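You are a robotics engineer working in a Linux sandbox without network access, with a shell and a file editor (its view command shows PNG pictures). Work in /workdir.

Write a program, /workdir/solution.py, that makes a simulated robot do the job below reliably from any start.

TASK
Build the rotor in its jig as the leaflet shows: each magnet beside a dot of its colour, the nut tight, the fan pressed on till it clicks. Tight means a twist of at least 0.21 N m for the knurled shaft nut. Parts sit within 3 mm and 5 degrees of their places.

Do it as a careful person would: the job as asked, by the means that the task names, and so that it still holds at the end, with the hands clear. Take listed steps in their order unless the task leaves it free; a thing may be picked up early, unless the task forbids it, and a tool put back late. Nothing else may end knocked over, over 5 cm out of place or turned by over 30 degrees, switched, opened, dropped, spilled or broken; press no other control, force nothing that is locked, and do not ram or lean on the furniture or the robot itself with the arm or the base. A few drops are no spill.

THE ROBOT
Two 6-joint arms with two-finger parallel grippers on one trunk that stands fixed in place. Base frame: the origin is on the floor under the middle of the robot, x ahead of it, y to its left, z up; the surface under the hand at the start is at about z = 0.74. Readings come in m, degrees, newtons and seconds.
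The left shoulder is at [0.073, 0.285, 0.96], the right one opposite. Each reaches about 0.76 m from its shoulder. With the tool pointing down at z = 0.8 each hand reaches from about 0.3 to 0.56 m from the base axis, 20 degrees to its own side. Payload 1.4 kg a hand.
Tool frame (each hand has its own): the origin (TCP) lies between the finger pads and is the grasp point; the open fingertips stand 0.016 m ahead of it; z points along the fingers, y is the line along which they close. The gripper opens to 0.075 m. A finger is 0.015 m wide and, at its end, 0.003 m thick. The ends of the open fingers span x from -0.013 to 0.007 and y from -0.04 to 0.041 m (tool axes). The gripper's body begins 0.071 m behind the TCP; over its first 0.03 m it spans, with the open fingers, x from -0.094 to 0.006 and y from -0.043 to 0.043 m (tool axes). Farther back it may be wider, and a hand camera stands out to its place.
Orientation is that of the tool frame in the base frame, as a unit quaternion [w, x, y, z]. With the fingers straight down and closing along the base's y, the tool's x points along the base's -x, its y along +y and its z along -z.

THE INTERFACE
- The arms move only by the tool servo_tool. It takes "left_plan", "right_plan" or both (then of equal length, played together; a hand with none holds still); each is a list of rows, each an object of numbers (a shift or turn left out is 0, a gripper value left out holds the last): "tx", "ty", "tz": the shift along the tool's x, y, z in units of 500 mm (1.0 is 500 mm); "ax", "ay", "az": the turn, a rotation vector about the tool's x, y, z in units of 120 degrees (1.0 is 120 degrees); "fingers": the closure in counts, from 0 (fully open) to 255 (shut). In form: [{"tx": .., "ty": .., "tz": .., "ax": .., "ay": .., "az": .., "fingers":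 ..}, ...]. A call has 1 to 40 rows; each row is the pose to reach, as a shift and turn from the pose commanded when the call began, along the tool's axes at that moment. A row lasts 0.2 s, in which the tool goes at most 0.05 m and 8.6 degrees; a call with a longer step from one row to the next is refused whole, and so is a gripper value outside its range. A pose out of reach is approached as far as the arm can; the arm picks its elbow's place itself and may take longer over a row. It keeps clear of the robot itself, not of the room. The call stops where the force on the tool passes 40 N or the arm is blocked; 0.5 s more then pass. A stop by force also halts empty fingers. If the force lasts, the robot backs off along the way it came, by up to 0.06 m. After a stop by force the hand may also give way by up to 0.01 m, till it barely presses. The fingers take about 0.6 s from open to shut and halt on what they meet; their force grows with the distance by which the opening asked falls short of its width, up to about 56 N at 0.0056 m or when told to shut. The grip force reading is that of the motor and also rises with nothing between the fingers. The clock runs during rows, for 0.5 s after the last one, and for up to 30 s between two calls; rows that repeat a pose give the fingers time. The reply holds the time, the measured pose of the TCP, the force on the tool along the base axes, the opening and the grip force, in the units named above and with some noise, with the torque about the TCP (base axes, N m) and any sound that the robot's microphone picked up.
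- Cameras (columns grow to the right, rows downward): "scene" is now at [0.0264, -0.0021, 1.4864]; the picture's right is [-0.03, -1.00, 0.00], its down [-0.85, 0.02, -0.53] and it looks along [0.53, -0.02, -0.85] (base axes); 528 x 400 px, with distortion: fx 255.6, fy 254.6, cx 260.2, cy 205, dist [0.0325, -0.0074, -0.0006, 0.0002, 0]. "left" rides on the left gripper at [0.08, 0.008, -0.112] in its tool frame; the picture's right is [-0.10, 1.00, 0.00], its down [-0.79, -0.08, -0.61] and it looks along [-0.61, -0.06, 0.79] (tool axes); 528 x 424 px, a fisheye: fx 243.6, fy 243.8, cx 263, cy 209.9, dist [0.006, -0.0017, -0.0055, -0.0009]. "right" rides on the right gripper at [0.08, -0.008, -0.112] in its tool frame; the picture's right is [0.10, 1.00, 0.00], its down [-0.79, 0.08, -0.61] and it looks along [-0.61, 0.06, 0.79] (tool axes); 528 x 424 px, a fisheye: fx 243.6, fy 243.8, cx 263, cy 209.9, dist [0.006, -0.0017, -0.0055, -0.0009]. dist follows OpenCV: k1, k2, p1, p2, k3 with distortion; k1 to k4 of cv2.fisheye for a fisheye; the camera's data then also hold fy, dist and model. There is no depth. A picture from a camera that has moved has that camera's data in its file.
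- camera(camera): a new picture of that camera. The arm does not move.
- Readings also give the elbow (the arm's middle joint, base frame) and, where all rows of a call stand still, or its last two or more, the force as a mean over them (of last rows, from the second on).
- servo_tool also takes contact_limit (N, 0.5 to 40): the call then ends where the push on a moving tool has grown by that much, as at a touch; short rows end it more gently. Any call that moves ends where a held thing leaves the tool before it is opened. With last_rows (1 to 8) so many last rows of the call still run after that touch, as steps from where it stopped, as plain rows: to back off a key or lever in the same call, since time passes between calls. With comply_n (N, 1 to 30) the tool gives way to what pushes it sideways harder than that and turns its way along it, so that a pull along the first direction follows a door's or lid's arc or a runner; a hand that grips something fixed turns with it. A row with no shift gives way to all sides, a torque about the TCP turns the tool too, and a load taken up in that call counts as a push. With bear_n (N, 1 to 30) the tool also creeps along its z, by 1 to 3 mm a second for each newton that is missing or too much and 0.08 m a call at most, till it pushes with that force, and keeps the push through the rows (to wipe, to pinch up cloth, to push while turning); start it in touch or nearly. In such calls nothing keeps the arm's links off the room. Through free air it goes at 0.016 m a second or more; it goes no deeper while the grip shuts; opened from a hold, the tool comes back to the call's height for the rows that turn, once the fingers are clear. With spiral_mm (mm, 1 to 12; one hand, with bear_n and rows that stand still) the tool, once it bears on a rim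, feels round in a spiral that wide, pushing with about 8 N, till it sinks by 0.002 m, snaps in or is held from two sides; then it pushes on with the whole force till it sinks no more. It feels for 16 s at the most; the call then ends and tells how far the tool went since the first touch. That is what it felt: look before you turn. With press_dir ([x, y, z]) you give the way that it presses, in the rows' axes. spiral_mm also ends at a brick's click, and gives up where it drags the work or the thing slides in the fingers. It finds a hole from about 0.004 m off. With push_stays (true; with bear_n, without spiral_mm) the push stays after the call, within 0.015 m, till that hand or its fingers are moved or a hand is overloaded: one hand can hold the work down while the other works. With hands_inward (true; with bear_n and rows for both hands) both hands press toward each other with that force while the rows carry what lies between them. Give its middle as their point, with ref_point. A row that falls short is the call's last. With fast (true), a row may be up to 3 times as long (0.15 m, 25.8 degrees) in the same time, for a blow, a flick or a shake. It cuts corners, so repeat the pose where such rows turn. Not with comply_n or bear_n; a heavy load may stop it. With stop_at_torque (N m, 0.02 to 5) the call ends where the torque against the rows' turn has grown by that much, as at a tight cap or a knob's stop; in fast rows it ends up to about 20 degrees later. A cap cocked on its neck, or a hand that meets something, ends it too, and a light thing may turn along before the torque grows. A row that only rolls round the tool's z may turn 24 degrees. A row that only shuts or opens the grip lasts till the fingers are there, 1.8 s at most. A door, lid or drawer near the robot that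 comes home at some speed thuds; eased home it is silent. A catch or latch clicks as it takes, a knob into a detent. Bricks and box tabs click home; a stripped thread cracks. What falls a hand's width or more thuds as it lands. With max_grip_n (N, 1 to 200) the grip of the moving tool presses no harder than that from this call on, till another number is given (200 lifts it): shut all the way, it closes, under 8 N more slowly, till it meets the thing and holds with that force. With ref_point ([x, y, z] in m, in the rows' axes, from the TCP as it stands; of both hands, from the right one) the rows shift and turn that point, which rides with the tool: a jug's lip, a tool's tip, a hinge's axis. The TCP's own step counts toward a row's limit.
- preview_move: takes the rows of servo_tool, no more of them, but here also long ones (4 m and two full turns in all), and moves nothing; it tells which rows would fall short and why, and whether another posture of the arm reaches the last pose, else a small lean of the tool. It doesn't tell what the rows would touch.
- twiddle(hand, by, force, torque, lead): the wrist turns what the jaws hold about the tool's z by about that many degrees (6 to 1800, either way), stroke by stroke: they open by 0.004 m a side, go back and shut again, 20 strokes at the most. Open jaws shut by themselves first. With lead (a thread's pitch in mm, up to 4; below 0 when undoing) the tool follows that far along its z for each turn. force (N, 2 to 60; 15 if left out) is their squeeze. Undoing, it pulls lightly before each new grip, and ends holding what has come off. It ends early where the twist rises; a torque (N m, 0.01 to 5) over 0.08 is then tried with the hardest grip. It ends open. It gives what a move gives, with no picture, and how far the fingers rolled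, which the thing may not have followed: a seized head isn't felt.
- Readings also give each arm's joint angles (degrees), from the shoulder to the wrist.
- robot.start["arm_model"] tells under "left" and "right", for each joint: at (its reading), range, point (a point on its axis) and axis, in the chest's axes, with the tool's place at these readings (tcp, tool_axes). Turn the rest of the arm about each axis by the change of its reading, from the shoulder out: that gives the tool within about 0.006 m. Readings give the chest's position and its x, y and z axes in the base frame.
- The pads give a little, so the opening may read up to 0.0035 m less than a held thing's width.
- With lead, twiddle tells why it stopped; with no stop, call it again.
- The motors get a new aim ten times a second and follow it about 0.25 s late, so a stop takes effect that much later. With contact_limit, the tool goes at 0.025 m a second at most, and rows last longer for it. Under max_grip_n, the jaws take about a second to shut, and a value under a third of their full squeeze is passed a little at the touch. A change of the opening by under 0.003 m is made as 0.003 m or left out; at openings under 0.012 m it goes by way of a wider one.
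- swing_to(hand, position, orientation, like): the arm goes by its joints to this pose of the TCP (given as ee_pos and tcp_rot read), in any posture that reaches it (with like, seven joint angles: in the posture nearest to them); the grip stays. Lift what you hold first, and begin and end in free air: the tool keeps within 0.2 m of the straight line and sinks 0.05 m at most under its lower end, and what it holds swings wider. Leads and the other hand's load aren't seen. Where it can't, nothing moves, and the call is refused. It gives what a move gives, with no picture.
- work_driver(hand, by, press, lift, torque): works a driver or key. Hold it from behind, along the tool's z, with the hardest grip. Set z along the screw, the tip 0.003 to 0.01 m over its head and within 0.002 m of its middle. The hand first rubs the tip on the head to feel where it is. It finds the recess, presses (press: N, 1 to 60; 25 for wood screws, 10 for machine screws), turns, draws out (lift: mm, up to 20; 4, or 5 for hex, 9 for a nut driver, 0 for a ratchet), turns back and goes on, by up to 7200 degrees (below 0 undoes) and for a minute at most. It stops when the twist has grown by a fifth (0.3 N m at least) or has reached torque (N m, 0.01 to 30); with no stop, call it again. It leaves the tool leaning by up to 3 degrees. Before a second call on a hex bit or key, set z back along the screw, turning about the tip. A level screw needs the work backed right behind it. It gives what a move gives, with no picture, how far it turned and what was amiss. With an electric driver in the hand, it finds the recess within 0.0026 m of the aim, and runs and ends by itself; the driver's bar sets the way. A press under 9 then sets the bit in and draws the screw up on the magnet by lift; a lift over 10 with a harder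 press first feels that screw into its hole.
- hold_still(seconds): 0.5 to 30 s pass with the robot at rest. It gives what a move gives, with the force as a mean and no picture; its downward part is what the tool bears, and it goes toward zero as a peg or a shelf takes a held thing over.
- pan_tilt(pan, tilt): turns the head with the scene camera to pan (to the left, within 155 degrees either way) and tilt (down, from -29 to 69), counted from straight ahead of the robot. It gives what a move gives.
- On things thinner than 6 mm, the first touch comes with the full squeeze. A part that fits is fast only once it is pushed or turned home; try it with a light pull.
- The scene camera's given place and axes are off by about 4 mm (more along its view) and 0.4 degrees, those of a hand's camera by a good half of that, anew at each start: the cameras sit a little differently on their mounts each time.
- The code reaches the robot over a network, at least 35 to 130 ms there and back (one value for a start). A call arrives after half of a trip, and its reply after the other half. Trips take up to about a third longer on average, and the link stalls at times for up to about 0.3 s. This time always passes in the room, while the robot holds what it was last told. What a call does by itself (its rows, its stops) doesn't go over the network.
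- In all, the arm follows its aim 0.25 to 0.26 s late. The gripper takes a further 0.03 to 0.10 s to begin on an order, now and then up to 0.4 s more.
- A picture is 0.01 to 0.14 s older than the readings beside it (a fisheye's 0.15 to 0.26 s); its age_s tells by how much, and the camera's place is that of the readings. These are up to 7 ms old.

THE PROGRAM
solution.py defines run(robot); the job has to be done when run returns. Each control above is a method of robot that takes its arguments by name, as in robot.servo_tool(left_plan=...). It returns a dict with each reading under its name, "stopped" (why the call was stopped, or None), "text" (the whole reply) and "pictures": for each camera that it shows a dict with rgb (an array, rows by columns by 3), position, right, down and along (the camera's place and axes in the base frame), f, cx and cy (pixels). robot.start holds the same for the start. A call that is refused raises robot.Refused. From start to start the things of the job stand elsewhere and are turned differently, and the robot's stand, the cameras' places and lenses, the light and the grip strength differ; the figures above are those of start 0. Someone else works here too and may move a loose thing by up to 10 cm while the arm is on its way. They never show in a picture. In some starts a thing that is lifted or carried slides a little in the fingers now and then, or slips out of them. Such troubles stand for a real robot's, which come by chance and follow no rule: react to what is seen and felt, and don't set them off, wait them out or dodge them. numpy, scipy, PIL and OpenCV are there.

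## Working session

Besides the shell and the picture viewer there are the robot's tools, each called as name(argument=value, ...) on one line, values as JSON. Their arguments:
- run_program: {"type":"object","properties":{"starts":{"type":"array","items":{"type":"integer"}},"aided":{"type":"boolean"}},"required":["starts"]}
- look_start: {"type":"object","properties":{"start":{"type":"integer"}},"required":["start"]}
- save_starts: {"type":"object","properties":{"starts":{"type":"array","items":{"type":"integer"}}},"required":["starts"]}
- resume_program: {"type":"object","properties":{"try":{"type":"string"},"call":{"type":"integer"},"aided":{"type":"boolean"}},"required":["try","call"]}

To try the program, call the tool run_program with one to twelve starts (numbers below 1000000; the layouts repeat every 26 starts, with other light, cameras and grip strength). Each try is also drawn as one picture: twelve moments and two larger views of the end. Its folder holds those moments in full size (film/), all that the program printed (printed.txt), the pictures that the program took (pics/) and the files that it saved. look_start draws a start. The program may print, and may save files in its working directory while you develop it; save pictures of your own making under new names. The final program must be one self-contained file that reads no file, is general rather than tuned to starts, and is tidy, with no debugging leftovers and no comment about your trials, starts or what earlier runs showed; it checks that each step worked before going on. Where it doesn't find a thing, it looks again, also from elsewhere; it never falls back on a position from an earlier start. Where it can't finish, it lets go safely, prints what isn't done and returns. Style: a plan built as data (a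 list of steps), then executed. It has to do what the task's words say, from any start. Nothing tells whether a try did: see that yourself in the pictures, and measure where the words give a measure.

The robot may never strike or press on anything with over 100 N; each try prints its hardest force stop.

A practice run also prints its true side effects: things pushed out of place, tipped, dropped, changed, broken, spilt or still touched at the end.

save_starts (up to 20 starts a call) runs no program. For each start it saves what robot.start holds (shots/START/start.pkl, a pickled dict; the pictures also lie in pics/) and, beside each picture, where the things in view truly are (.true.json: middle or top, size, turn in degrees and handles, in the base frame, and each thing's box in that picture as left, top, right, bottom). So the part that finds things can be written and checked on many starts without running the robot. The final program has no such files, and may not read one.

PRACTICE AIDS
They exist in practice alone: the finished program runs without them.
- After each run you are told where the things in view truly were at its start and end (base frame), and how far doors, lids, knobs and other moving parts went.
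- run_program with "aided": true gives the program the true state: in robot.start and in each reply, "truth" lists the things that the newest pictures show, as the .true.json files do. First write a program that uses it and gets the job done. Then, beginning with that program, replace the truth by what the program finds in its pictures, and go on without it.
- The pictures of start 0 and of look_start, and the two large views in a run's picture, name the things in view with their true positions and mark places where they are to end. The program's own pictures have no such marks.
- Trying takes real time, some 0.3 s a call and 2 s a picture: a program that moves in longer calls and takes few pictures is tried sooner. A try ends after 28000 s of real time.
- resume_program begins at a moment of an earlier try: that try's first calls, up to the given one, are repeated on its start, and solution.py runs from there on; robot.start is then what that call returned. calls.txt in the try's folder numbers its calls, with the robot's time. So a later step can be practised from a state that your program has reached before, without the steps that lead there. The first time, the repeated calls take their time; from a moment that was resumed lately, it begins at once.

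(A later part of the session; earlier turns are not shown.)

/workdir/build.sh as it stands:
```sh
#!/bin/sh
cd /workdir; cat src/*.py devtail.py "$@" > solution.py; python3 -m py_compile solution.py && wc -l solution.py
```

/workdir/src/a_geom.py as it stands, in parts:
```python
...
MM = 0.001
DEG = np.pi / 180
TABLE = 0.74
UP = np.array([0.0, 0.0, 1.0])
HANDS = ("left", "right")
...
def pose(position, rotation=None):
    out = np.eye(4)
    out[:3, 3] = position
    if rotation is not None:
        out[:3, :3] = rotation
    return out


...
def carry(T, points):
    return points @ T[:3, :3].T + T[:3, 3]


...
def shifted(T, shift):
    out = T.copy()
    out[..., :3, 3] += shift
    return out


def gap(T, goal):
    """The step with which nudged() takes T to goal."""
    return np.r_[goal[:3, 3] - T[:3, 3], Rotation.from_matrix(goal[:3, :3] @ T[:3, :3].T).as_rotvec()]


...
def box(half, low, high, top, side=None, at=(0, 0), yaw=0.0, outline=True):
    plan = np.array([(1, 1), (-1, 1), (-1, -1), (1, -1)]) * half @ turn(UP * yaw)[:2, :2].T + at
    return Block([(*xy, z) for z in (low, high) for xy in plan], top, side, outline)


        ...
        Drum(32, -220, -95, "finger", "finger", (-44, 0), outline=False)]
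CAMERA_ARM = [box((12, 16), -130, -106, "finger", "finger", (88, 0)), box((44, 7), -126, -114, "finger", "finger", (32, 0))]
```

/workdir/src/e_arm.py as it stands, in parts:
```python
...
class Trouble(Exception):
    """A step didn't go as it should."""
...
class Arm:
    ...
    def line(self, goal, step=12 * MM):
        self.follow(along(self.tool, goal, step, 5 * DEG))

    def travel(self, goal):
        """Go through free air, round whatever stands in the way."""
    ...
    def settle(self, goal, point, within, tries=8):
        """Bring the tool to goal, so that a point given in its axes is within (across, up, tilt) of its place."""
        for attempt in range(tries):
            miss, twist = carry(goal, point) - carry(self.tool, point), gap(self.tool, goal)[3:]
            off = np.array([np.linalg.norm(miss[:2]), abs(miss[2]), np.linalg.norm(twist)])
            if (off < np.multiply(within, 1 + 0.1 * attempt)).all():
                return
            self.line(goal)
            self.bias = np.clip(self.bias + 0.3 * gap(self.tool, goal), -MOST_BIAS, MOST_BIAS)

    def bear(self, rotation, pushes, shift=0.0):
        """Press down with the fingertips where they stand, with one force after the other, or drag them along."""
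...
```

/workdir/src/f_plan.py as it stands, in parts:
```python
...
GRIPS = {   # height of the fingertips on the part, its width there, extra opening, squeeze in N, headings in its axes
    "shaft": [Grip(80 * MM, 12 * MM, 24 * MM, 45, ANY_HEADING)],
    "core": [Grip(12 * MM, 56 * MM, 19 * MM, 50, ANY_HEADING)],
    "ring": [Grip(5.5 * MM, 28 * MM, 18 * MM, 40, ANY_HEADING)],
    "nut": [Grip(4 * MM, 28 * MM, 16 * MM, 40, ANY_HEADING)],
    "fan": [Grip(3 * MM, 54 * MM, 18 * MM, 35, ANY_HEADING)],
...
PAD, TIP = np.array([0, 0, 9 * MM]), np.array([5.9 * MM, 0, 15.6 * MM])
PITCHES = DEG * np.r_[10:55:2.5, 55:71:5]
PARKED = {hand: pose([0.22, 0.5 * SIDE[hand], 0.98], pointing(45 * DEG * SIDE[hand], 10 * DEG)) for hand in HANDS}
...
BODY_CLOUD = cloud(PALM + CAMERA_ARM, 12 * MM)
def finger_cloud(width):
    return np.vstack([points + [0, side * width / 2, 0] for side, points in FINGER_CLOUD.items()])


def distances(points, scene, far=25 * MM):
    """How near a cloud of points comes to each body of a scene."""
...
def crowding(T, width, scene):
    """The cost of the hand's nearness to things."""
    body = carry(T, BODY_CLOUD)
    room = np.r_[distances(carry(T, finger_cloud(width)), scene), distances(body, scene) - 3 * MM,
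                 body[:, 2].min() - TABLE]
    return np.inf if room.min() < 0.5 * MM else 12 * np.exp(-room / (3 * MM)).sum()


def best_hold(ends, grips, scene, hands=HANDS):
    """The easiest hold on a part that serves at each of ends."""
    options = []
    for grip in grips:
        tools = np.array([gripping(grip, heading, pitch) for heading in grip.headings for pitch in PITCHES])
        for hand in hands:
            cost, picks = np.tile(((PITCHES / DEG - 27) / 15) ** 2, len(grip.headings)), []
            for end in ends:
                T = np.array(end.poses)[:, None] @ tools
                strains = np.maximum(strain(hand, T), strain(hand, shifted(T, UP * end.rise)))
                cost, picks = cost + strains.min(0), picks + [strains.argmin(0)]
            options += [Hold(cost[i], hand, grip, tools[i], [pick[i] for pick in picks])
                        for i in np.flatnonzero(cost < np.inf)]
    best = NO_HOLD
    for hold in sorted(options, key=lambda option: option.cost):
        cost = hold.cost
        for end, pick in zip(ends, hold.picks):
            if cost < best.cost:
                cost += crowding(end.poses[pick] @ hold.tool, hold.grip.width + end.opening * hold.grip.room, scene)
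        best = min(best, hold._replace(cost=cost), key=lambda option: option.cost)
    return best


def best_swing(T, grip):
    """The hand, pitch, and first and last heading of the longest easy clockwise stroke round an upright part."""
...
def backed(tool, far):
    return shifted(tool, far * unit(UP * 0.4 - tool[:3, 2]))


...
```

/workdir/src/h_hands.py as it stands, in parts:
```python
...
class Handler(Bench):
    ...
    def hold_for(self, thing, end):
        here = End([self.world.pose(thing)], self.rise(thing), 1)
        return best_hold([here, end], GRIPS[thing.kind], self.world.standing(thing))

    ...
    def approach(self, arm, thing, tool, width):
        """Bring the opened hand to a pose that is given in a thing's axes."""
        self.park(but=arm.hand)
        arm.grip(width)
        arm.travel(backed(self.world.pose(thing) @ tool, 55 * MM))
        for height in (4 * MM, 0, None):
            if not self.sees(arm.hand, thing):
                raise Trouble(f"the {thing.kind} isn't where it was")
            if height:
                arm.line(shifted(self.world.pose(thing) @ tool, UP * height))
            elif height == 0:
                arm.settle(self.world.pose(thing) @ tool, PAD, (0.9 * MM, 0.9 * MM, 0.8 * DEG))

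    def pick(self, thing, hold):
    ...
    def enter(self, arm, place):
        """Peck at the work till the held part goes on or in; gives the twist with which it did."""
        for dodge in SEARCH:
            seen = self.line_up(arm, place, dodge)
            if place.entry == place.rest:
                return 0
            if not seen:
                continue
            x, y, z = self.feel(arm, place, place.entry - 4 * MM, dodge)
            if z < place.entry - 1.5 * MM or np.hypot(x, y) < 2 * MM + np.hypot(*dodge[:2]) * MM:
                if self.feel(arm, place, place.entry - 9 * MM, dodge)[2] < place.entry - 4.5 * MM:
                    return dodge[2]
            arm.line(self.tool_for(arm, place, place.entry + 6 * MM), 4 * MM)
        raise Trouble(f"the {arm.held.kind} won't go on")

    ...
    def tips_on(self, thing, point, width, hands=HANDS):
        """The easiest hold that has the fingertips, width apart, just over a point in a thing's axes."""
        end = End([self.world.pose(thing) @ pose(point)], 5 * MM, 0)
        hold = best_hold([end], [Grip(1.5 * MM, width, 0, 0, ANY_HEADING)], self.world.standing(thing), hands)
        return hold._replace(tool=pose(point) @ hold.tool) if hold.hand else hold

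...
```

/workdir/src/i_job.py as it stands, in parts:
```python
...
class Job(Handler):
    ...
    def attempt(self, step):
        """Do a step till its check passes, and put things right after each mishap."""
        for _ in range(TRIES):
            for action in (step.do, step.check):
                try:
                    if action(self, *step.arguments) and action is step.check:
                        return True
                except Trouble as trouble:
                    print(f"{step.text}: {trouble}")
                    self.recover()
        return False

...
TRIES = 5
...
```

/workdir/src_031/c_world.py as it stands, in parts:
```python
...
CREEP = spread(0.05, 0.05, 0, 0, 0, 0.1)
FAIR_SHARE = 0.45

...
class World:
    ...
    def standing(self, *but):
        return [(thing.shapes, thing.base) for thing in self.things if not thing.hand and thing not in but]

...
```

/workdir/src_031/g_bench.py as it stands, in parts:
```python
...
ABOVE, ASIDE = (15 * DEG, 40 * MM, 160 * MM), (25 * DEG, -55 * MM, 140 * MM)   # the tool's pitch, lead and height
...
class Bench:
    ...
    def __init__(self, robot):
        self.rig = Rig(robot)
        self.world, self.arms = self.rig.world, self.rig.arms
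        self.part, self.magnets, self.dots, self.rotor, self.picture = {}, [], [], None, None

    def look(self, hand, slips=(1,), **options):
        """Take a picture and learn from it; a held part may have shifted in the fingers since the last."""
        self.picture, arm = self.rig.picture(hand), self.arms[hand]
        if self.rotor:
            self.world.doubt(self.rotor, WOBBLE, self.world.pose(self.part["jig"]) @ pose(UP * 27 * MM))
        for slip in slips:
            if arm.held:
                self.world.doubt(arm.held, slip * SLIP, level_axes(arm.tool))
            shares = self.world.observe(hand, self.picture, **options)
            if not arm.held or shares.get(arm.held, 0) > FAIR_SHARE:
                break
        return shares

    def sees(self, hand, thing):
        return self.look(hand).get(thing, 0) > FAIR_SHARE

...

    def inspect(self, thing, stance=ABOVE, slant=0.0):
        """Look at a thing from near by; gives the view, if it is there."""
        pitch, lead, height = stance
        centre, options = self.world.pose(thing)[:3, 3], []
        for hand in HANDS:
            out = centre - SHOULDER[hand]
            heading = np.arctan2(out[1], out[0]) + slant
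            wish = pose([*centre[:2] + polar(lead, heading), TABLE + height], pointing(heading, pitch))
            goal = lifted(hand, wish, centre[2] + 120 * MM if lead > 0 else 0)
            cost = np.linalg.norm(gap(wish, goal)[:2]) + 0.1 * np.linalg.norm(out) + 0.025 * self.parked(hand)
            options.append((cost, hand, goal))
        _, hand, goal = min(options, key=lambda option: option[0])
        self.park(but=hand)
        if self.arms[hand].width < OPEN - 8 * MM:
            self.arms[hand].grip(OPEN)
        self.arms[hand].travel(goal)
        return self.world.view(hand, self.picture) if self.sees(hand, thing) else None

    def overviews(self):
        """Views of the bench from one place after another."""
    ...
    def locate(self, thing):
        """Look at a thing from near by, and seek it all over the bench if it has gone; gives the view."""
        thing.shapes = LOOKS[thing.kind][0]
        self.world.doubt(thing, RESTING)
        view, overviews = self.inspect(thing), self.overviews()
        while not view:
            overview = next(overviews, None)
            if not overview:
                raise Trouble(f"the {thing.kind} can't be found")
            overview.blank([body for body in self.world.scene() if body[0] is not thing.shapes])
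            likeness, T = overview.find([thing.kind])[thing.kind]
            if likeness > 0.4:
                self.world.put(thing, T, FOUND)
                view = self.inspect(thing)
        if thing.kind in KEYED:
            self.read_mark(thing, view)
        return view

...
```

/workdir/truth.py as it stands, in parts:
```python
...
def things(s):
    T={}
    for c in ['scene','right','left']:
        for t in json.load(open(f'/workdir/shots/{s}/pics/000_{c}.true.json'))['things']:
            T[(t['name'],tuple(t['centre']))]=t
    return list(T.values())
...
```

```bash
cd /workdir && cat > rep.py <<'EOF'
def rep(f, *pairs):
    s=open('/workdir/src/'+f).read()
    for a,b in zip(pairs[::2],pairs[1::2]):
        assert s.count(a)==1,(f,s.count(a),a)
        s=s.replace(a,b)
    open('/workdir/src/'+f,'w').write(s)
EOF
python3 - <<'EOF'
from rep import rep
rep('c_world.py','FAIR_SHARE = 0.45','FAIR_SHARE, GOOD_SHARE = 0.33, 0.47')
rep('a_geom.py','CAMERA_ARM = [box((12, 16), -130, -106, "finger", "finger", (88, 0)), box((44, 7), -126, -114, "finger", "finger", (32, 0))]',
 'CAMERA_ARM = [box((14, 21), -136, -106, "finger", "finger", (86, 0)), box((44, 9), -128, -114, "finger", "finger", (32, 0))]')
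rep('e_arm.py','''            self.line(goal)
            self.bias =''','''            self.line(goal)
            if np.linalg.norm(gap(self.tool, goal)[:3]) > 6 * MM and np.linalg.norm(self.rig.state[self.hand + "_force"]) > 12:
                raise Trouble("something is in the hand's way")
            self.bias =''')
rep('f_plan.py','''    """The cost of the hand's nearness to things."""
    body = carry(T, BODY_CLOUD)
    room = np.r_[distances(carry(T, finger_cloud(width)), scene), distances(body, scene) - 3 * MM,
                 body[:, 2].min() - TABLE]
''','''    """The cost of the hand's nearness to things, at a pose and on its last stretch there."""
    body = np.vstack([carry(backed(T, far), BODY_CLOUD) for far in np.linspace(0, RUN_UP, 4)])
    room = np.r_[distances(carry(T, finger_cloud(width)), scene), distances(body, scene, 40 * MM) / 2 - 2 * MM,
                 body[:, 2].min() - TABLE]
''',
'''def best_hold(ends, grips, scene, hands=HANDS):
    """The easiest hold on a part that serves at each of ends."""''','''def best_hold(ends, grips, scene, hands=HANDS, failed=()):
    """The easiest hold on a part that serves at each of ends, and is unlike the tool poses that have failed."""''',
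'''                cost, picks = cost + strains.min(0), picks + [strains.argmin(0)]
''','''                for other in failed:
                    strains += 8 * np.exp(-np.square((T - other) * [3, 3, 3, 10]).sum((-1, -2)))
                cost, picks = cost + strains.min(0), picks + [strains.argmin(0)]
''',
'PITCHES = DEG','RUN_UP = 55 * MM\nPITCHES = DEG')
rep('g_bench.py','shares.get(arm.held, 0) > FAIR_SHARE:','shares.get(arm.held, 0) > GOOD_SHARE:',
'''    def sees(self, hand, thing):
        return self.look(hand).get(thing, 0) > FAIR_SHARE''','''    def sees(self, hand, thing, share=FAIR_SHARE):
        return self.look(hand).get(thing, 0) > share''',
'def inspect(self, thing, stance=ABOVE, slant=0.0):','def inspect(self, thing, stance=ABOVE, slant=0.0, share=FAIR_SHARE):',
'if self.sees(hand, thing) else None','if self.sees(hand, thing, share) else None',
'view, overviews = self.inspect(thing), self.overviews()','view, overviews = self.inspect(thing, share=0.85 if thing.kind == "holder" else GOOD_SHARE), self.overviews()',
'self.part, self.magnets, self.dots, self.rotor, self.picture = {}, [], [], None, None','self.part, self.magnets, self.dots, self.rotor, self.picture = {}, [], [], None, None\n        self.tried = []')
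rep('h_hands.py','return best_hold([here, end], GRIPS[thing.kind], self.world.standing(thing))','return best_hold([here, end], GRIPS[thing.kind], self.world.standing(thing), failed=self.tried)',
'''        arm.travel(backed(self.world.pose(thing) @ tool, 55 * MM))
        for height in (4 * MM, 0, None):
            if not self.sees(arm.hand, thing):
                raise Trouble(f"the {thing.kind} isn't where it was")
            if height:
                arm.line(shifted(self.world.pose(thing) @ tool, UP * height))
            elif height == 0:
                arm.settle(self.world.pose(thing) @ tool, PAD, (0.9 * MM, 0.9 * MM, 0.8 * DEG))
''','''        self.tried.append(self.world.pose(thing) @ tool)
        arm.travel(backed(self.tried[-1], RUN_UP))
        for height, tries in ((4 * MM, 1), (0, 8), (0, 0)):
            if not self.sees(arm.hand, thing):
                raise Trouble(f"the {thing.kind} isn't where it was")
            arm.settle(shifted(self.world.pose(thing) @ tool, UP * height), PAD, (0.9 * MM, 0.9 * MM, 0.8 * DEG), tries)
''',
'np.hypot(x, y) < 2 * MM + np.hypot','np.hypot(x, y) < 3 * MM + np.hypot',
'self.world.standing(thing), hands)','self.world.standing(thing), hands, self.tried)')
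rep('i_job.py','''        for _ in range(TRIES):
''','''        self.tried.clear()
        for _ in range(TRIES):
''')
EOF
sed -i 's/wrapm(Arm, .settle., lambda s, r, n, goal, point, within, \*\*k/wrapm(Arm, "settle", lambda s, r, n, goal, point, within, *a, **k/' devtail.py; ./build.sh; cat t21.py
```

```text
1792 solution.py
from dev import *
class FR:
    Refused=Exception
    def __init__(s,st): s.start=st
def hd(h,T): T=T@h.tool;return round(np.arctan2(-T[0,1],T[1,1])/DEG)
def ds(h,T): return f"{h.hand[0]}{'f' if h.grip.width<.006 else ''}{h.cost:.0f}(p{round(np.arccos(-h.tool[2,2])/DEG)},{hd(h,T)})"
for s in [int(a) for a in sys.argv[1:]] or range(26):
    if s==23: continue
    job=Job(FR(start(s)));w=job.world;t0=time.time();out=[];tmax=0
    for k,T in layout(s):
        t=w.add(k,T,RESTING)
        if k in MAGNETS: job.magnets.append(t)
        else: job.part[k]=t
    def bring(t,place):
        global tmax
        for _ in range(4):
            t1=time.time();c,h,stop=job.best_way(t,place);tmax=max(tmax,time.time()-t1)
            if c==np.inf:
                T=w.pose(t);hand=min(HANDS,key=lambda hand: np.linalg.norm(T[:3,3]-SHOULDER[hand]));top=max((s for s in t.shapes if not s.paint),key=lambda s:s.middle[2])
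                hh=best_hold([End([pose(T[:3,3]+.65*top.radius*inward(hand,T)+UP*top.high)],5*MM,0)],[Grip(1.5*MM,0,0,0,ANY_HEADING)],w.standing(t))
                out.append('DRAG '+(ds(hh,np.eye(4)) if hh.hand else 'NONE'));w.put(t,shifted(T,.06*inward(hand,T)),RESTING);continue
            T=job.at(stop,stop.rest,h.picks[1]);w.put(t,T,RESTING);out.append(ds(h,T)+('' if stop is place else '>>STAND' if stop.carrier else '>>BENCH'))
            if stop is place: return
        out.append('FAIL')
    for k in ('shaft','core'):
        out.append(k[:2]);bring(job.part[k],job.place_of(k));job.join(job.part[k],job.place_of(k).rest)
    for slot in range(6):
        p=job.slot_place(slot);m=min((m for m in job.magnets if m.kind==MAGNETS[(slot+s)%2]),key=lambda m:job.hold_for(m,job.end(p)).cost)
        bring(m,p);job.magnets.remove(m);w.remove(m)
    for k in ('ring','nut','fan'):
        out.append(k[:2]);bring(job.part[k],job.place_of(k))
        if k=='nut':
            h,p,hs=best_swing(w.pose(job.part[k]),GRIPS['nut'][0]);out.append('%s p%d %d'%(h[0],round(p/DEG),round((hs[0]-hs[-1])/DEG)))
        if k!='fan': job.join(job.part[k],100*MM if k=='nut' else job.place_of(k).rest)
    hh=best_hold([End([w.pose(job.part['fan'])@pose(UP*.015)],5*MM,0)],[Grip(1.5*MM,16*MM,0,0,ANY_HEADING)],w.standing(job.part['fan']));out.append(ds(hh,w.pose(job.part['fan'])))
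    print(s,'%.0f/%.0fs'%(tmax,time.time()-t0),*out,flush=True)
```

```bash
cd /workdir && python3 - <<'EOF'
from rep import rep
rep('h_hands.py','''        raise Trouble(f"the {arm.held.kind} won't go on")''','''        self.tried.append(arm.tool)
        raise Trouble(f"the {arm.held.kind} won't go on")''')
s=open('t21.py').read()
s=s.replace("h,p,hs=best_swing(w.pose(job.part[k]),GRIPS['nut'][0]);out.append('%s p%d %d'%(h[0],round(p/DEG),round((hs[0]-hs[-1])/DEG)))","h,p,a,b=best_swing(w.pose(job.part[k]),GRIPS['nut'][0]);out.append('%s p%d %d'%(h[0],round(p/DEG),round((a-b)/DEG)))")
open('t21.py','w').write(s)
EOF
./build.sh; python3 t21.py 0 1 2 3 4 5 6 7 8 9 10 11 12 > /tmp/a.txt & python3 t21.py 13 14 15 16 17 18 19 20 21 22 24 25 > /tmp/b.txt; wait; cat /tmp/a.txt /tmp/b.txt
```

```text
1793 solution.py
0 1/4s sh r2(p42,30) co r1(p33,25) r4(p30,0) r4(p30,60) rf5(p38,30) r4(p30,0) r4(p30,60) rf6(p38,30) ri r5(p33,20) nu r1(p33,25) r p30 104 fa r1(p38,5) r4(p33,25)
1 1/4s sh l3(p45,-20) co r1(p35,30) r4(p30,0) r4(p30,60) rf4(p38,30) r4(p30,0) r4(p30,60) rf5(p38,30) ri r2(p40,25) nu r1(p33,25) r p30 104 fa DRAG rf11(p55,0) r4(p48,-5) r4(p33,25)
2 30/34s sh l1(p30,-20) co l10(p45,5) l4(p30,0) lf4(p38,-30) lf4(p38,30) l4(p33,0) lf4(p38,-30) lf4(p38,30) ri l1(p30,-30) nu r2(p45,45) l p30 104 fa r2(p45,40) l4(p33,-25)
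3 21/25s sh l2(p35,20)>>STAND l2(p38,10) co l3(p35,20) l4(p35,0) lf4(p38,-30) rf5(p38,30) l6(p43,0) r5(p43,60) lf5(p43,30) ri l1(p33,-35) nu r1(p40,40) l p30 104 fa r3(p48,15) l4(p35,-30)
4 3/6s sh l5(p50,-90) co l7(p33,45) l4(p33,0) r5(p43,60) rf5(p43,30) l4(p38,0) lf6(p45,-30) rf6(p45,30) ri l1(p33,-25) nu r25(p52,30) l p30 104 fa r4(p45,45) l4(p33,-25)
5 1/4s sh r2(p40,60) co r4(p38,85) r4(p30,0) r4(p30,60) rf6(p38,30) r4(p30,0) r4(p30,60) rf5(p38,30) ri r1(p33,25) nu r4(p45,0) r p30 104 fa r2(p38,0) r4(p33,25)
6 1/2s sh l2(p38,-35) co l3(p43,-60) l5(p35,0) lf4(p38,-30) l6(p45,-60) l5(p43,0) lf4(p38,-30) lf5(p45,30) ri l2(p38,-30) nu r3(p48,40) l p45 104 fa r3(p48,35) l4(p40,-25)
7 4/9s sh l2(p33,-25) co l3(p40,-60) l5(p40,0) lf4(p38,-30) lf6(p47,30) l10(p55,0) lf6(p50,-30) lf5(p45,30) ri l2(p35,-20) nu r13(p50,30) l p35 104 fa r6(p50,35) l4(p35,-20)
8 10/15s sh r3(p48,65)>>STAND r3(p45,90) co r6(p30,-35) r4(p25,0) r4(p28,60) rf5(p38,30) r4(p28,0) lf4(p38,-30) rf6(p35,30) ri r1(p30,25) nu r1(p28,30) r p30 104 fa r0(p30,25) r4(p33,15)
9 1/3s sh l1(p35,-30) co l1(p35,-40) r4(p33,0) lf4(p38,-30) rf5(p38,30) r5(p40,0) r5(p38,60) rf5(p38,30) ri l9(p45,-60) nu r1(p35,30) l p35 104 fa r1(p35,30) l4(p35,-30)
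10 10/13s sh l4(p30,40) co l1(p33,-25) l4(p33,0) lf4(p38,-30) lf4(p38,30) l4(p35,0) lf4(p38,-30) lf4(p40,30) ri l1(p30,-25) nu l9(p40,-50) l p30 104 fa r3(p48,40) l4(p33,-25)
11 1/5s sh l1(p30,-40) co l2(p35,-70) l4(p30,0) lf4(p38,-30) lf4(p38,30) lf5(p38,-90) lf4(p40,-30) lf4(p38,30) ri l1(p30,-25) nu r2(p38,40) l p30 104 fa r1(p40,45) l4(p33,-15)
12 1/3s sh l2(p33,30) co l4(p35,40) l4(p33,0) r5(p40,60) l4(p35,-60) l5(p40,0) r7(p48,60) l5(p43,-60) ri l1(p33,-30) nu r3(p48,40) l p30 104 fa r2(p45,40) l4(p33,-25)
13 9/13s sh l9(p60,45)>>STAND l4(p48,20) co l2(p38,-55) r4(p33,0) r4(p33,60) rf6(p38,30) r5(p40,0) lf4(p38,-30) lf5(p43,30) ri r2(p35,30) nu r1(p35,30) l p35 104 fa r1(p38,35) l4(p35,-30)
14 1/5s sh l3(p33,20) co l4(p35,25) l4(p33,0) r4(p30,60) rf4(p38,30) l4(p35,0) lf4(p38,-30) rf4(p38,30) ri l1(p33,-35) nu r1(p33,35) l p30 104 fa r0(p33,35) l4(p33,-35)
15 0/4s sh l1(p35,-30) co l1(p35,-40) r4(p33,0) r4(p33,60) rf4(p38,30) l5(p40,0) lf4(p40,-30) rf4(p38,30) ri l2(p35,-35) nu r1(p38,30) l p35 104 fa r1(p35,30) r4(p35,30)
16 2/5s sh l3(p45,-50) co r3(p30,-35) r4(p30,0) r4(p30,60) rf5(p38,30) r4(p30,0) r4(p30,60) rf6(p35,30) ri r1(p33,25) nu r25(p52,-5) r p30 104 fa r1(p35,25) r4(p33,25)
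17 0/3s sh r1(p35,30) co l4(p43,-80) r4(p33,0) lf4(p38,-30) rf6(p38,30) r5(p38,0) lf5(p40,-30) rf5(p38,30) ri l2(p35,-30) nu r1(p40,50) l p35 104 fa r1(p35,35) l4(p35,-30)
18 17/50s sh l2(p40,15) co l5(p42,30) l4(p33,0) lf5(p38,-30) l5(p43,-60) l4(p40,0) r10(p55,60) l4(p35,-60) ri l2(p35,-15) nu DRAG rf11(p55,30) DRAG rf11(p52,55) DRAG NONE l12(p38,-25) l p35 104 fa l3(p43,-45) l4(p35,-20)
19 16/29s sh l4(p45,10)>>STAND l4(p50,10) co l31(p55,-85) l5(p40,0) lf5(p40,-30) rf5(p40,30) l6(p48,0) lf5(p45,-30) l5(p40,-60) ri l3(p43,-30) nu r5(p50,10) l p45 91 fa r2(p43,35) l5(p43,-30)
20 14/18s sh l3(p43,-5)>>STAND r4(p50,85) co r1(p33,25) r4(p30,0) r4(p30,60) rf5(p38,30) r4(p33,0) r4(p33,60) rf5(p38,30) ri r1(p33,25) nu r1(p35,25) r p30 104 fa r1(p35,30) r4(p33,25)
21 1/6s sh l1(p30,-20) co r2(p40,45) l4(p30,0) r4(p35,60) l4(p30,-60) l4(p30,0) lf4(p38,-30) l3(p28,-60) ri l1(p30,-25) nu l3(p33,-30) l p30 104 fa r1(p40,45) l4(p33,-15)
22 26/29s sh l2(p38,10)>>STAND l2(p40,5) co l1(p35,-30) r4(p33,0) r4(p33,60) rf4(p38,30) r5(p38,0) r5(p38,60) rf4(p38,30) ri l2(p35,-30) nu r1(p35,30) l p35 104 fa r1(p35,30) l4(p35,-30)
24 9/13s sh r4(p48,85) co r3(p35,80) r4(p28,0) r4(p30,60) rf4(p38,30) r4(p30,0) r5(p30,60) rf4(p38,30) ri l3(p45,-40) nu r11(p25,30) r p30 104 fa r0(p33,25) r4(p33,25)
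25 8/13s sh l10(p60,45) co l1(p33,-30) l4(p30,0) lf4(p38,-30) l4(p35,-60) l4(p35,0) lf4(p38,-30) l4(p33,-60) ri l1(p33,-30) nu r4(p48,25) l p30 104 fa r2(p43,35) l4(p35,-30)
```

run_program(starts=[1,2,4,5,6,7,8,9,10,11,18,19], aided=true)

```text
start 1: the program ran to its end; ended at 642 s after 433 calls; force stops 0; side effects: none; picture: runs/036_start1/film.png
truly, at the start (base frame, m): collared shaft middle [0.442, 0.198, 0.797], turned -151.0 degrees; slotted core middle [0.498, 0.067, 0.756], turned -99.0 degrees; brass end ring middle [0.65, -0.15, 0.747], turned 98.0 degrees; red magnet middle [0.45, -0.26, 0.761], turned -112.0 degrees; blue magnet middle [0.432, -0.304, 0.761], turned -112.0 degrees; red magnet middle [0.414, -0.347, 0.761], turned -112.0 degrees; blue magnet middle [0.494, -0.278, 0.761], turned -112.0 degrees; red magnet middle [0.477, -0.322, 0.761], turned -112.0 degrees; blue magnet middle [0.459, -0.365, 0.761], turned -112.0 degrees; knurled shaft nut middle [0.588, -0.253, 0.746], turned 127.0 degrees; cooling fan middle [0.784, -0.278, 0.747], turned 12.0 degrees; magnet holder middle [0.454, -0.313, 0.747], turned -112.0 degrees; shaft holder middle [0.605, 0.04, 0.754], turned -90.0 degrees
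truly, at the end (base frame, m): collared shaft middle [0.535, -0.1, 0.814], turned -90.0 degrees; slotted core middle [0.535, -0.1, 0.811], turned -92.0 degrees; brass end ring middle [0.65, -0.15, 0.747], turned 98.0 degrees; red magnet middle [0.545, -0.118, 0.811], turned -150.0 degrees; blue magnet middle [0.434, -0.304, 0.761], turned -111.0 degrees; red magnet middle [0.546, 0.064, 0.742], turned -18.0 degrees; blue magnet middle [0.524, -0.118, 0.811], turned -32.0 degrees; blue magnet middle [0.555, -0.101, 0.811], turned -91.0 degrees; knurled shaft nut middle [0.588, -0.253, 0.746], turned 127.0 degrees; cooling fan middle [0.784, -0.278, 0.747], turned 12.0 degrees; magnet holder middle [0.457, -0.313, 0.747], turned -111.0 degrees
#355 put a magnet into slot 5: the red isn't where it was
#377 put a magnet into slot 5: the red isn't where it was
#399 put a magnet into slot 5: the red isn't where it was
#425 put a magnet into slot 5: the red isn't where it was
#433 NOT DONE put a magnet into slot 5

start 2: the program ran to its end; ended at 1698 s after 1079 calls; force stops 0; side effects: none; picture: runs/036_start2/film.png
truly, at the start (base frame, m): collared shaft middle [0.395, 0.127, 0.797], turned -50.0 degrees; slotted core middle [0.647, 0.039, 0.756], turned -154.0 degrees; brass end ring middle [0.43, 0.221, 0.747], turned 126.0 degrees; red magnet middle [0.407, 0.003, 0.761], turned -55.0 degrees; blue magnet middle [0.434, -0.035, 0.761], turned -55.0 degrees; red magnet middle [0.461, -0.074, 0.761], turned -55.0 degrees; blue magnet middle [0.446, 0.031, 0.761], turned -55.0 degrees; red magnet middle [0.473, -0.008, 0.761], turned -55.0 degrees; blue magnet middle [0.5, -0.046, 0.761], turned -55.0 degrees; knurled shaft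 nut middle [0.619, -0.086, 0.746], turned 108.0 degrees; cooling fan middle [0.673, -0.16, 0.747], turned -2.0 degrees; magnet holder middle [0.454, -0.022, 0.747], turned -55.0 degrees; shaft holder middle [0.605, 0.24, 0.754], turned -90.0 degrees
truly, at the end (base frame, m): collared shaft middle [0.535, 0.1, 0.814], turned -92.0 degrees; slotted core middle [0.535, 0.1, 0.811], turned -92.0 degrees; brass end ring middle [0.535, 0.1, 0.833], turned 168.0 degrees; knurled shaft nut middle [0.535, 0.1, 0.846], turned 109.0 degrees; cooling fan middle [0.535, 0.1, 0.862], turned 24.0 degrees
#69 slide the core onto the shaft: the core isn't where it was
#84 slide the core onto the shaft: the core isn't where it was
#105 slide the core onto the shaft: the core isn't where it was
#447 put a magnet into slot 3: the red won't go on
#1079 done, twist 0.42 t 1697.9

start 4: the program ran to its end; ended at 1362 s after 827 calls; force stops 0; side effects: none; picture: runs/036_start4/film.png
truly, at the start (base frame, m): collared shaft middle [0.659, 0.132, 0.797], turned 21.0 degrees; slotted core middle [0.387, 0.075, 0.756], turned 97.0 degrees; brass end ring middle [0.489, 0.452, 0.747], turned 142.0 degrees; red magnet middle [0.471, -0.055, 0.761], turned -90.0 degrees; blue magnet middle [0.471, -0.102, 0.761], turned -90.0 degrees; red magnet middle [0.472, -0.149, 0.761], turned -90.0 degrees; blue magnet middle [0.519, -0.055, 0.761], turned -90.0 degrees; red magnet middle [0.519, -0.102, 0.761], turned -90.0 degrees; blue magnet middle [0.52, -0.149, 0.761], turned -90.0 degrees; knurled shaft nut middle [0.685, 0.014, 0.746], turned 22.0 degrees; cooling fan middle [0.655, -0.088, 0.747], turned -38.0 degrees; magnet holder middle [0.495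, -0.102, 0.747], turned -90.0 degrees; shaft holder middle [0.605, 0.24, 0.754], turned -90.0 degrees
truly, at the end (base frame, m): collared shaft middle [0.535, 0.1, 0.814], turned -91.0 degrees; slotted core middle [0.535, 0.1, 0.811], turned -93.0 degrees; brass end ring middle [0.535, 0.099, 0.833], turned 139.0 degrees; knurled shaft nut middle [0.535, 0.1, 0.846], turned 8.0 degrees; cooling fan middle [0.535, 0.1, 0.862], turned -10.0 degrees
#363 put a magnet into slot 6: the blue isn't where it was
#384 put a magnet into slot 6: the blue isn't where it was
#771 set the fan on: the fan isn't where it was
#827 done, twist 0.45 t 1361.7

start 5: the program ran to its end; ended at 1216 s after 844 calls; force stops 0; side effects: none; picture: runs/036_start5/film.png
truly, at the start (base frame, m): collared shaft middle [0.643, -0.242, 0.797], turned -162.0 degrees; slotted core middle [0.447, -0.16, 0.756], turned 141.0 degrees; brass end ring middle [0.482, 0.043, 0.747], turned -167.0 degrees; red magnet middle [0.483, -0.277, 0.761], turned -95.0 degrees; blue magnet middle [0.479, -0.324, 0.761], turned -95.0 degrees; red magnet middle [0.475, -0.371, 0.761], turned -95.0 degrees; blue magnet middle [0.531, -0.281, 0.761], turned -95.0 degrees; red magnet middle [0.527, -0.328, 0.761], turned -95.0 degrees; blue magnet middle [0.523, -0.375, 0.761], turned -95.0 degrees; knurled shaft nut middle [0.662, -0.109, 0.746], turned -147.0 degrees; cooling fan middle [0.685, -0.36, 0.747], turned 24.0 degrees; magnet holder middle [0.503, -0.326, 0.747], turned -95.0 degrees; shaft holder middle [0.605, 0.04, 0.754], turned -90.0 degrees
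truly, at the end (base frame, m): collared shaft middle [0.535, -0.1, 0.814], turned -91.0 degrees; slotted core middle [0.535, -0.1, 0.811], turned -91.0 degrees; brass end ring middle [0.535, -0.1, 0.833], turned -153.0 degrees; knurled shaft nut middle [0.535, -0.1, 0.846], turned 128.0 degrees; cooling fan middle [0.535, -0.1, 0.862], turned 42.0 degrees; magnet holder middle [0.502, -0.326, 0.747], turned -94.0 degrees
#201 put a magnet into slot 3: the red isn't where it was
#389 put a magnet into slot 6: the blue isn't where it was
#449 lay the end ring on: the ring slipped out of the fingers
#844 done, twist 0.45 t 1215.8

start 6: the program ran to its end; ended at 1808 s after 1215 calls; force stops 0; side effects: none; picture: runs/036_start6/film.png
truly, at the start (base frame, m): collared shaft middle [0.436, 0.118, 0.797], turned -36.0 degrees; slotted core middle [0.615, 0.381, 0.756], turned 30.0 degrees; brass end ring middle [0.465, 0.276, 0.747], turned 83.0 degrees; red magnet middle [0.414, -0.009, 0.761], turned -58.0 degrees; blue magnet middle [0.438, -0.049, 0.761], turned -58.0 degrees; red magnet middle [0.463, -0.089, 0.761], turned -58.0 degrees; blue magnet middle [0.455, 0.016, 0.761], turned -58.0 degrees; red magnet middle [0.479, -0.024, 0.761], turned -58.0 degrees; blue magnet middle [0.504, -0.064, 0.761], turned -58.0 degrees; knurled shaft nut middle [0.625, -0.064, 0.746], turned -44.0 degrees; cooling fan middle [0.647, -0.15, 0.747], turned 35.0 degrees; magnet holder middle [0.459, -0.036, 0.747], turned -58.0 degrees
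truly, at the end (base frame, m): collared shaft middle [0.585, 0.05, 0.814], turned -91.0 degrees; slotted core middle [0.585, 0.05, 0.811], turned -93.0 degrees; brass end ring middle [0.585, 0.05, 0.833], turned 20.0 degrees; knurled shaft nut middle [0.585, 0.05, 0.846], turned -79.0 degrees; cooling fan middle [0.585, 0.05, 0.862], turned 58.0 degrees
#462 put a magnet into slot 5: the red won't go on
#717 put a magnet into slot 6: the blue won't go on
#844 set the nut on: the nut slipped out of the fingers
#1215 done, twist 0.35 t 1807.5

start 7: the program ran to its end; ended at 664 s after 417 calls; force stops 0; side effects: none; picture: runs/036_start7/film.png
truly, at the start (base frame, m): collared shaft middle [0.344, 0.137, 0.797], turned -103.0 degrees; slotted core middle [0.413, 0.029, 0.756], turned 6.0 degrees; brass end ring middle [0.511, 0.432, 0.747], turned -93.0 degrees; red magnet middle [0.453, -0.067, 0.761], turned -72.0 degrees; blue magnet middle [0.468, -0.112, 0.761], turned -72.0 degrees; red magnet middle [0.483, -0.156, 0.761], turned -72.0 degrees; blue magnet middle [0.498, -0.052, 0.761], turned -72.0 degrees; red magnet middle [0.513, -0.097, 0.761], turned -72.0 degrees; blue magnet middle [0.528, -0.141, 0.761], turned -72.0 degrees; knurled shaft nut middle [0.667, 0.012, 0.746], turned -144.0 degrees; cooling fan middle [0.656, -0.08, 0.747], turned 173.0 degrees; magnet holder middle [0.491, -0.104, 0.747], turned -72.0 degrees; shaft holder middle [0.655, 0.24, 0.754], turned -90.0 degrees
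truly, at the end (base frame, m): collared shaft middle [0.585, 0.1, 0.814], turned -90.0 degrees; slotted core middle [0.585, 0.1, 0.811], turned -88.0 degrees; brass end ring middle [0.511, 0.432, 0.747], turned -93.0 degrees; red magnet middle [0.565, 0.099, 0.811], turned -88.0 degrees; blue magnet middle [0.405, 0.003, 0.742], turned -85.0 degrees; red magnet middle [0.484, -0.157, 0.761], turned -71.0 degrees; blue magnet middle [0.575, 0.082, 0.811], turned -27.0 degrees; blue magnet middle [0.383, 0.0, 0.756], turned -105.0 degrees; knurled shaft nut middle [0.667, 0.012, 0.746], turned -144.0 degrees; cooling fan middle [0.656, -0.08, 0.747], turned 173.0 degrees
#240 put a magnet into slot 4: the blue isn't where it was
#290 put a magnet into slot 4: the blue isn't where it was
#346 put a magnet into slot 4: the blue isn't where it was
#367 put a magnet into slot 4: the blue isn't where it was
#408 put a magnet into slot 4: the blue can't be found
#417 NOT DONE put a magnet into slot 4

start 8: the program ran to its end; ended at 1150 s after 741 calls; force stops 0; side effects: none; picture: runs/036_start8/film.png
truly, at the start (base frame, m): collared shaft middle [0.605, -0.061, 0.797], turned 102.0 degrees; slotted core middle [0.458, 0.056, 0.756], turned 60.0 degrees; brass end ring middle [0.346, -0.009, 0.747], turned -119.0 degrees; red magnet middle [0.302, -0.135, 0.761], turned -58.0 degrees; blue magnet middle [0.327, -0.175, 0.761], turned -58.0 degrees; red magnet middle [0.352, -0.215, 0.761], turned -58.0 degrees; blue magnet middle [0.343, -0.11, 0.761], turned -58.0 degrees; red magnet middle [0.368, -0.15, 0.761], turned -58.0 degrees; blue magnet middle [0.392, -0.19, 0.761], turned -58.0 degrees; knurled shaft nut middle [0.569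, -0.174, 0.746], turned -63.0 degrees; cooling fan middle [0.57, -0.265, 0.747], turned -171.0 degrees; magnet holder middle [0.347, -0.163, 0.747], turned -58.0 degrees; shaft holder middle [0.555, 0.04, 0.754], turned -90.0 degrees
truly, at the end (base frame, m): collared shaft middle [0.485, -0.1, 0.814], turned -91.0 degrees; slotted core middle [0.485, -0.1, 0.811], turned -90.0 degrees; brass end ring middle [0.485, -0.1, 0.833], turned -90.0 degrees; red magnet middle [0.495, -0.083, 0.811], turned -29.0 degrees; blue magnet middle [0.475, -0.082, 0.811], turned 30.0 degrees; red magnet middle [0.465, -0.1, 0.811], turned -90.0 degrees; blue magnet middle [0.475, -0.118, 0.811], turned -30.0 degrees; cooling fan middle [0.485, -0.1, 0.862], turned 174.0 degrees; magnet holder middle [0.35, -0.161, 0.747], turned -58.0 degrees
#741 done, twist 0.36 t 1149.8

start 9: the program ran to its end; ended at 1078 s after 748 calls; force stops 0; side effects: none; picture: runs/036_start9/film.png
truly, at the start (base frame, m): collared shaft middle [0.519, 0.345, 0.797], turned -77.0 degrees; slotted core middle [0.424, 0.107, 0.756], turned -126.0 degrees; brass end ring middle [0.643, 0.009, 0.747], turned -53.0 degrees; red magnet middle [0.394, -0.132, 0.761], turned -84.0 degrees; blue magnet middle [0.399, -0.179, 0.761], turned -84.0 degrees; red magnet middle [0.404, -0.225, 0.761], turned -84.0 degrees; blue magnet middle [0.442, -0.127, 0.761], turned -84.0 degrees; red magnet middle [0.447, -0.174, 0.761], turned -84.0 degrees; blue magnet middle [0.452, -0.22, 0.761], turned -84.0 degrees; knurled shaft nut middle [0.51, -0.173, 0.746], turned -123.0 degrees; cooling fan middle [0.57, -0.314, 0.747], turned 54.0 degrees; shaft holder middle [0.605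, 0.14, 0.754], turned -90.0 degrees; magnet holder middle [0.423, -0.176, 0.747], turned -84.0 degrees
truly, at the end (base frame, m): collared shaft middle [0.535, 0.0, 0.814], turned -91.0 degrees; slotted core middle [0.535, 0.0, 0.811], turned -91.0 degrees; brass end ring middle [0.535, 0.0, 0.833], turned -100.0 degrees; knurled shaft nut middle [0.535, 0.0, 0.846], turned -132.0 degrees; cooling fan middle [0.535, 0.0, 0.862], turned 52.0 degrees; magnet holder middle [0.424, -0.176, 0.747], turned -83.0 degrees
#276 put a magnet into slot 6: the blue isn't where it was
#373 set the nut on: the nut slipped out of the fingers
#390 set the nut on: the nut slipped out of the fingers
#748 done, twist 0.34 t 1077.5

start 10: the program ran to its end; ended at 1191 s after 792 calls; force stops 0; side effects: none; picture: runs/036_start10/film.png
truly, at the start (base frame, m): collared shaft middle [0.45, 0.163, 0.797], turned 122.0 degrees; slotted core middle [0.568, 0.435, 0.756], turned -13.0 degrees; brass end ring middle [0.421, 0.278, 0.747], turned 170.0 degrees; red magnet middle [0.432, -0.022, 0.761], turned -60.0 degrees; blue magnet middle [0.456, -0.063, 0.761], turned -60.0 degrees; red magnet middle [0.479, -0.104, 0.761], turned -60.0 degrees; blue magnet middle [0.473, 0.002, 0.761], turned -60.0 degrees; red magnet middle [0.497, -0.039, 0.761], turned -60.0 degrees; blue magnet middle [0.521, -0.079, 0.761], turned -60.0 degrees; knurled shaft nut middle [0.602, 0.024, 0.746], turned -42.0 degrees; cooling fan middle [0.649, -0.064, 0.747], turned 180.0 degrees; magnet holder middle [0.476, -0.051, 0.747], turned -60.0 degrees
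truly, at the end (base frame, m): collared shaft middle [0.585, 0.15, 0.814], turned -91.0 degrees; slotted core middle [0.585, 0.15, 0.811], turned -90.0 degrees; brass end ring middle [0.585, 0.15, 0.833], turned 94.0 degrees; knurled shaft nut middle [0.585, 0.15, 0.846], turned -64.0 degrees; cooling fan middle [0.585, 0.15, 0.862], turned 178.0 degrees
#65 slide the core onto the shaft: the core isn't where it was
#792 done, twist 0.35 t 1190.9

start 11: the program ran to its end; ended at 1465 s after 981 calls; force stops 0; side effects: none; picture: runs/036_start11/film.png
truly, at the start (base frame, m): collared shaft middle [0.333, 0.143, 0.797], turned -141.0 degrees; slotted core middle [0.598, 0.102, 0.756], turned -64.0 degrees; brass end ring middle [0.539, 0.395, 0.747], turned -18.0 degrees; red magnet middle [0.396, -0.065, 0.761], turned -73.0 degrees; blue magnet middle [0.41, -0.11, 0.761], turned -73.0 degrees; red magnet middle [0.423, -0.155, 0.761], turned -73.0 degrees; blue magnet middle [0.442, -0.051, 0.761], turned -73.0 degrees; red magnet middle [0.456, -0.096, 0.761], turned -73.0 degrees; blue magnet middle [0.469, -0.141, 0.761], turned -73.0 degrees; knurled shaft nut middle [0.573, 0.034, 0.746], turned -93.0 degrees; cooling fan middle [0.601, -0.099, 0.747], turned 5.0 degrees; shaft holder middle [0.555, 0.24, 0.754], turned -90.0 degrees; magnet holder middle [0.433, -0.103, 0.747], turned -73.0 degrees
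truly, at the end (base frame, m): collared shaft middle [0.485, 0.1, 0.814], turned -90.0 degrees; slotted core middle [0.485, 0.1, 0.811], turned -88.0 degrees; brass end ring middle [0.485, 0.1, 0.833], turned -16.0 degrees; knurled shaft nut middle [0.485, 0.1, 0.846], turned -85.0 degrees; cooling fan middle [0.485, 0.1, 0.862], turned -10.0 degrees
#172 put a magnet into slot 2: the blue isn't where it was
#414 put a magnet into slot 4: something is in the hand's way
#420 letting go: something is in the hand's way
#424 letting go: something is in the hand's way
#428 letting go: something is in the hand's way
#547 put a magnet into slot 6: the blue isn't where it was
#981 done, twist 0.49 t 1465.1

start 18: the program ran to its end; ended at 787 s after 522 calls; force stops 0; side effects: none; picture: runs/036_start18/film.png
truly, at the start (base frame, m): collared shaft middle [0.478, 0.069, 0.797], turned 164.0 degrees; slotted core middle [0.434, 0.18, 0.756], turned 143.0 degrees; brass end ring middle [0.329, 0.188, 0.747], turned -15.0 degrees; red magnet middle [0.444, -0.013, 0.761], turned -115.0 degrees; blue magnet middle [0.424, -0.056, 0.761], turned -115.0 degrees; red magnet middle [0.404, -0.098, 0.761], turned -115.0 degrees; blue magnet middle [0.487, -0.033, 0.761], turned -115.0 degrees; red magnet middle [0.467, -0.076, 0.761], turned -115.0 degrees; blue magnet middle [0.448, -0.119, 0.761], turned -115.0 degrees; knurled shaft nut middle [0.692, 0.022, 0.746], turned 146.0 degrees; cooling fan middle [0.612, -0.027, 0.747], turned -14.0 degrees; magnet holder middle [0.446, -0.066, 0.747], turned -115.0 degrees; shaft holder middle [0.655, 0.24, 0.754], turned -90.0 degrees
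truly, at the end (base frame, m): collared shaft middle [0.585, 0.1, 0.814], turned -85.0 degrees; slotted core middle [0.585, 0.1, 0.811], turned -84.0 degrees; brass end ring middle [0.329, 0.188, 0.747], turned -15.0 degrees; red magnet middle [0.444, -0.013, 0.761], turned -116.0 degrees; blue magnet middle [0.444, -0.067, 0.747], turned -115.0 degrees; red magnet middle [0.565, 0.098, 0.811], turned -84.0 degrees; blue magnet middle [0.428, 0.148, 0.756], turned -51.0 degrees; red magnet middle [0.467, -0.076, 0.761], turned -115.0 degrees; blue magnet middle [0.432, -0.22, 0.756], turned -43.0 degrees; knurled shaft nut middle [0.692, 0.022, 0.746], turned 146.0 degrees; cooling fan middle [0.612, -0.027, 0.747], turned -14.0 degrees
#161 put a magnet into slot 2: the blue slipped out of the fingers
#185 put a magnet into slot 2: the blue isn't where it was
#334 put a magnet into slot 2: the blue won't go on
#480 put a magnet into slot 2: the blue won't go on
#513 put a magnet into slot 2: the blue isn't where it was
#522 NOT DONE put a magnet into slot 2

start 19: the program ran to its end; ended at 1326 s after 877 calls; force stops 0; side effects: none; picture: runs/036_start19/film.png
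truly, at the start (base frame, m): collared shaft middle [0.399, 0.33, 0.797], turned 135.0 degrees; slotted core middle [0.704, 0.017, 0.756], turned -34.0 degrees; brass end ring middle [0.531, 0.135, 0.747], turned -137.0 degrees; red magnet middle [0.403, -0.058, 0.761], turned -93.0 degrees; blue magnet middle [0.4, -0.105, 0.761], turned -93.0 degrees; red magnet middle [0.398, -0.152, 0.761], turned -93.0 degrees; blue magnet middle [0.45, -0.06, 0.761], turned -93.0 degrees; red magnet middle [0.448, -0.107, 0.761], turned -93.0 degrees; blue magnet middle [0.446, -0.154, 0.761], turned -93.0 degrees; knurled shaft nut middle [0.706, -0.1, 0.746], turned -26.0 degrees; cooling fan middle [0.627, -0.149, 0.747], turned -27.0 degrees; magnet holder middle [0.424, -0.106, 0.747], turned -93.0 degrees; shaft holder middle [0.655, 0.14, 0.754], turned -90.0 degrees
truly, at the end (base frame, m): collared shaft middle [0.585, 0.0, 0.814], turned -94.0 degrees; slotted core middle [0.585, 0.0, 0.811], turned -91.0 degrees; brass end ring middle [0.585, 0.0, 0.833], turned -168.0 degrees; knurled shaft nut middle [0.585, 0.0, 0.846], turned -34.0 degrees; cooling fan middle [0.585, 0.0, 0.862], turned -38.0 degrees
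#303 put a magnet into slot 4: the blue isn't where it was
#877 done, twist 0.37 t 1325.7
```

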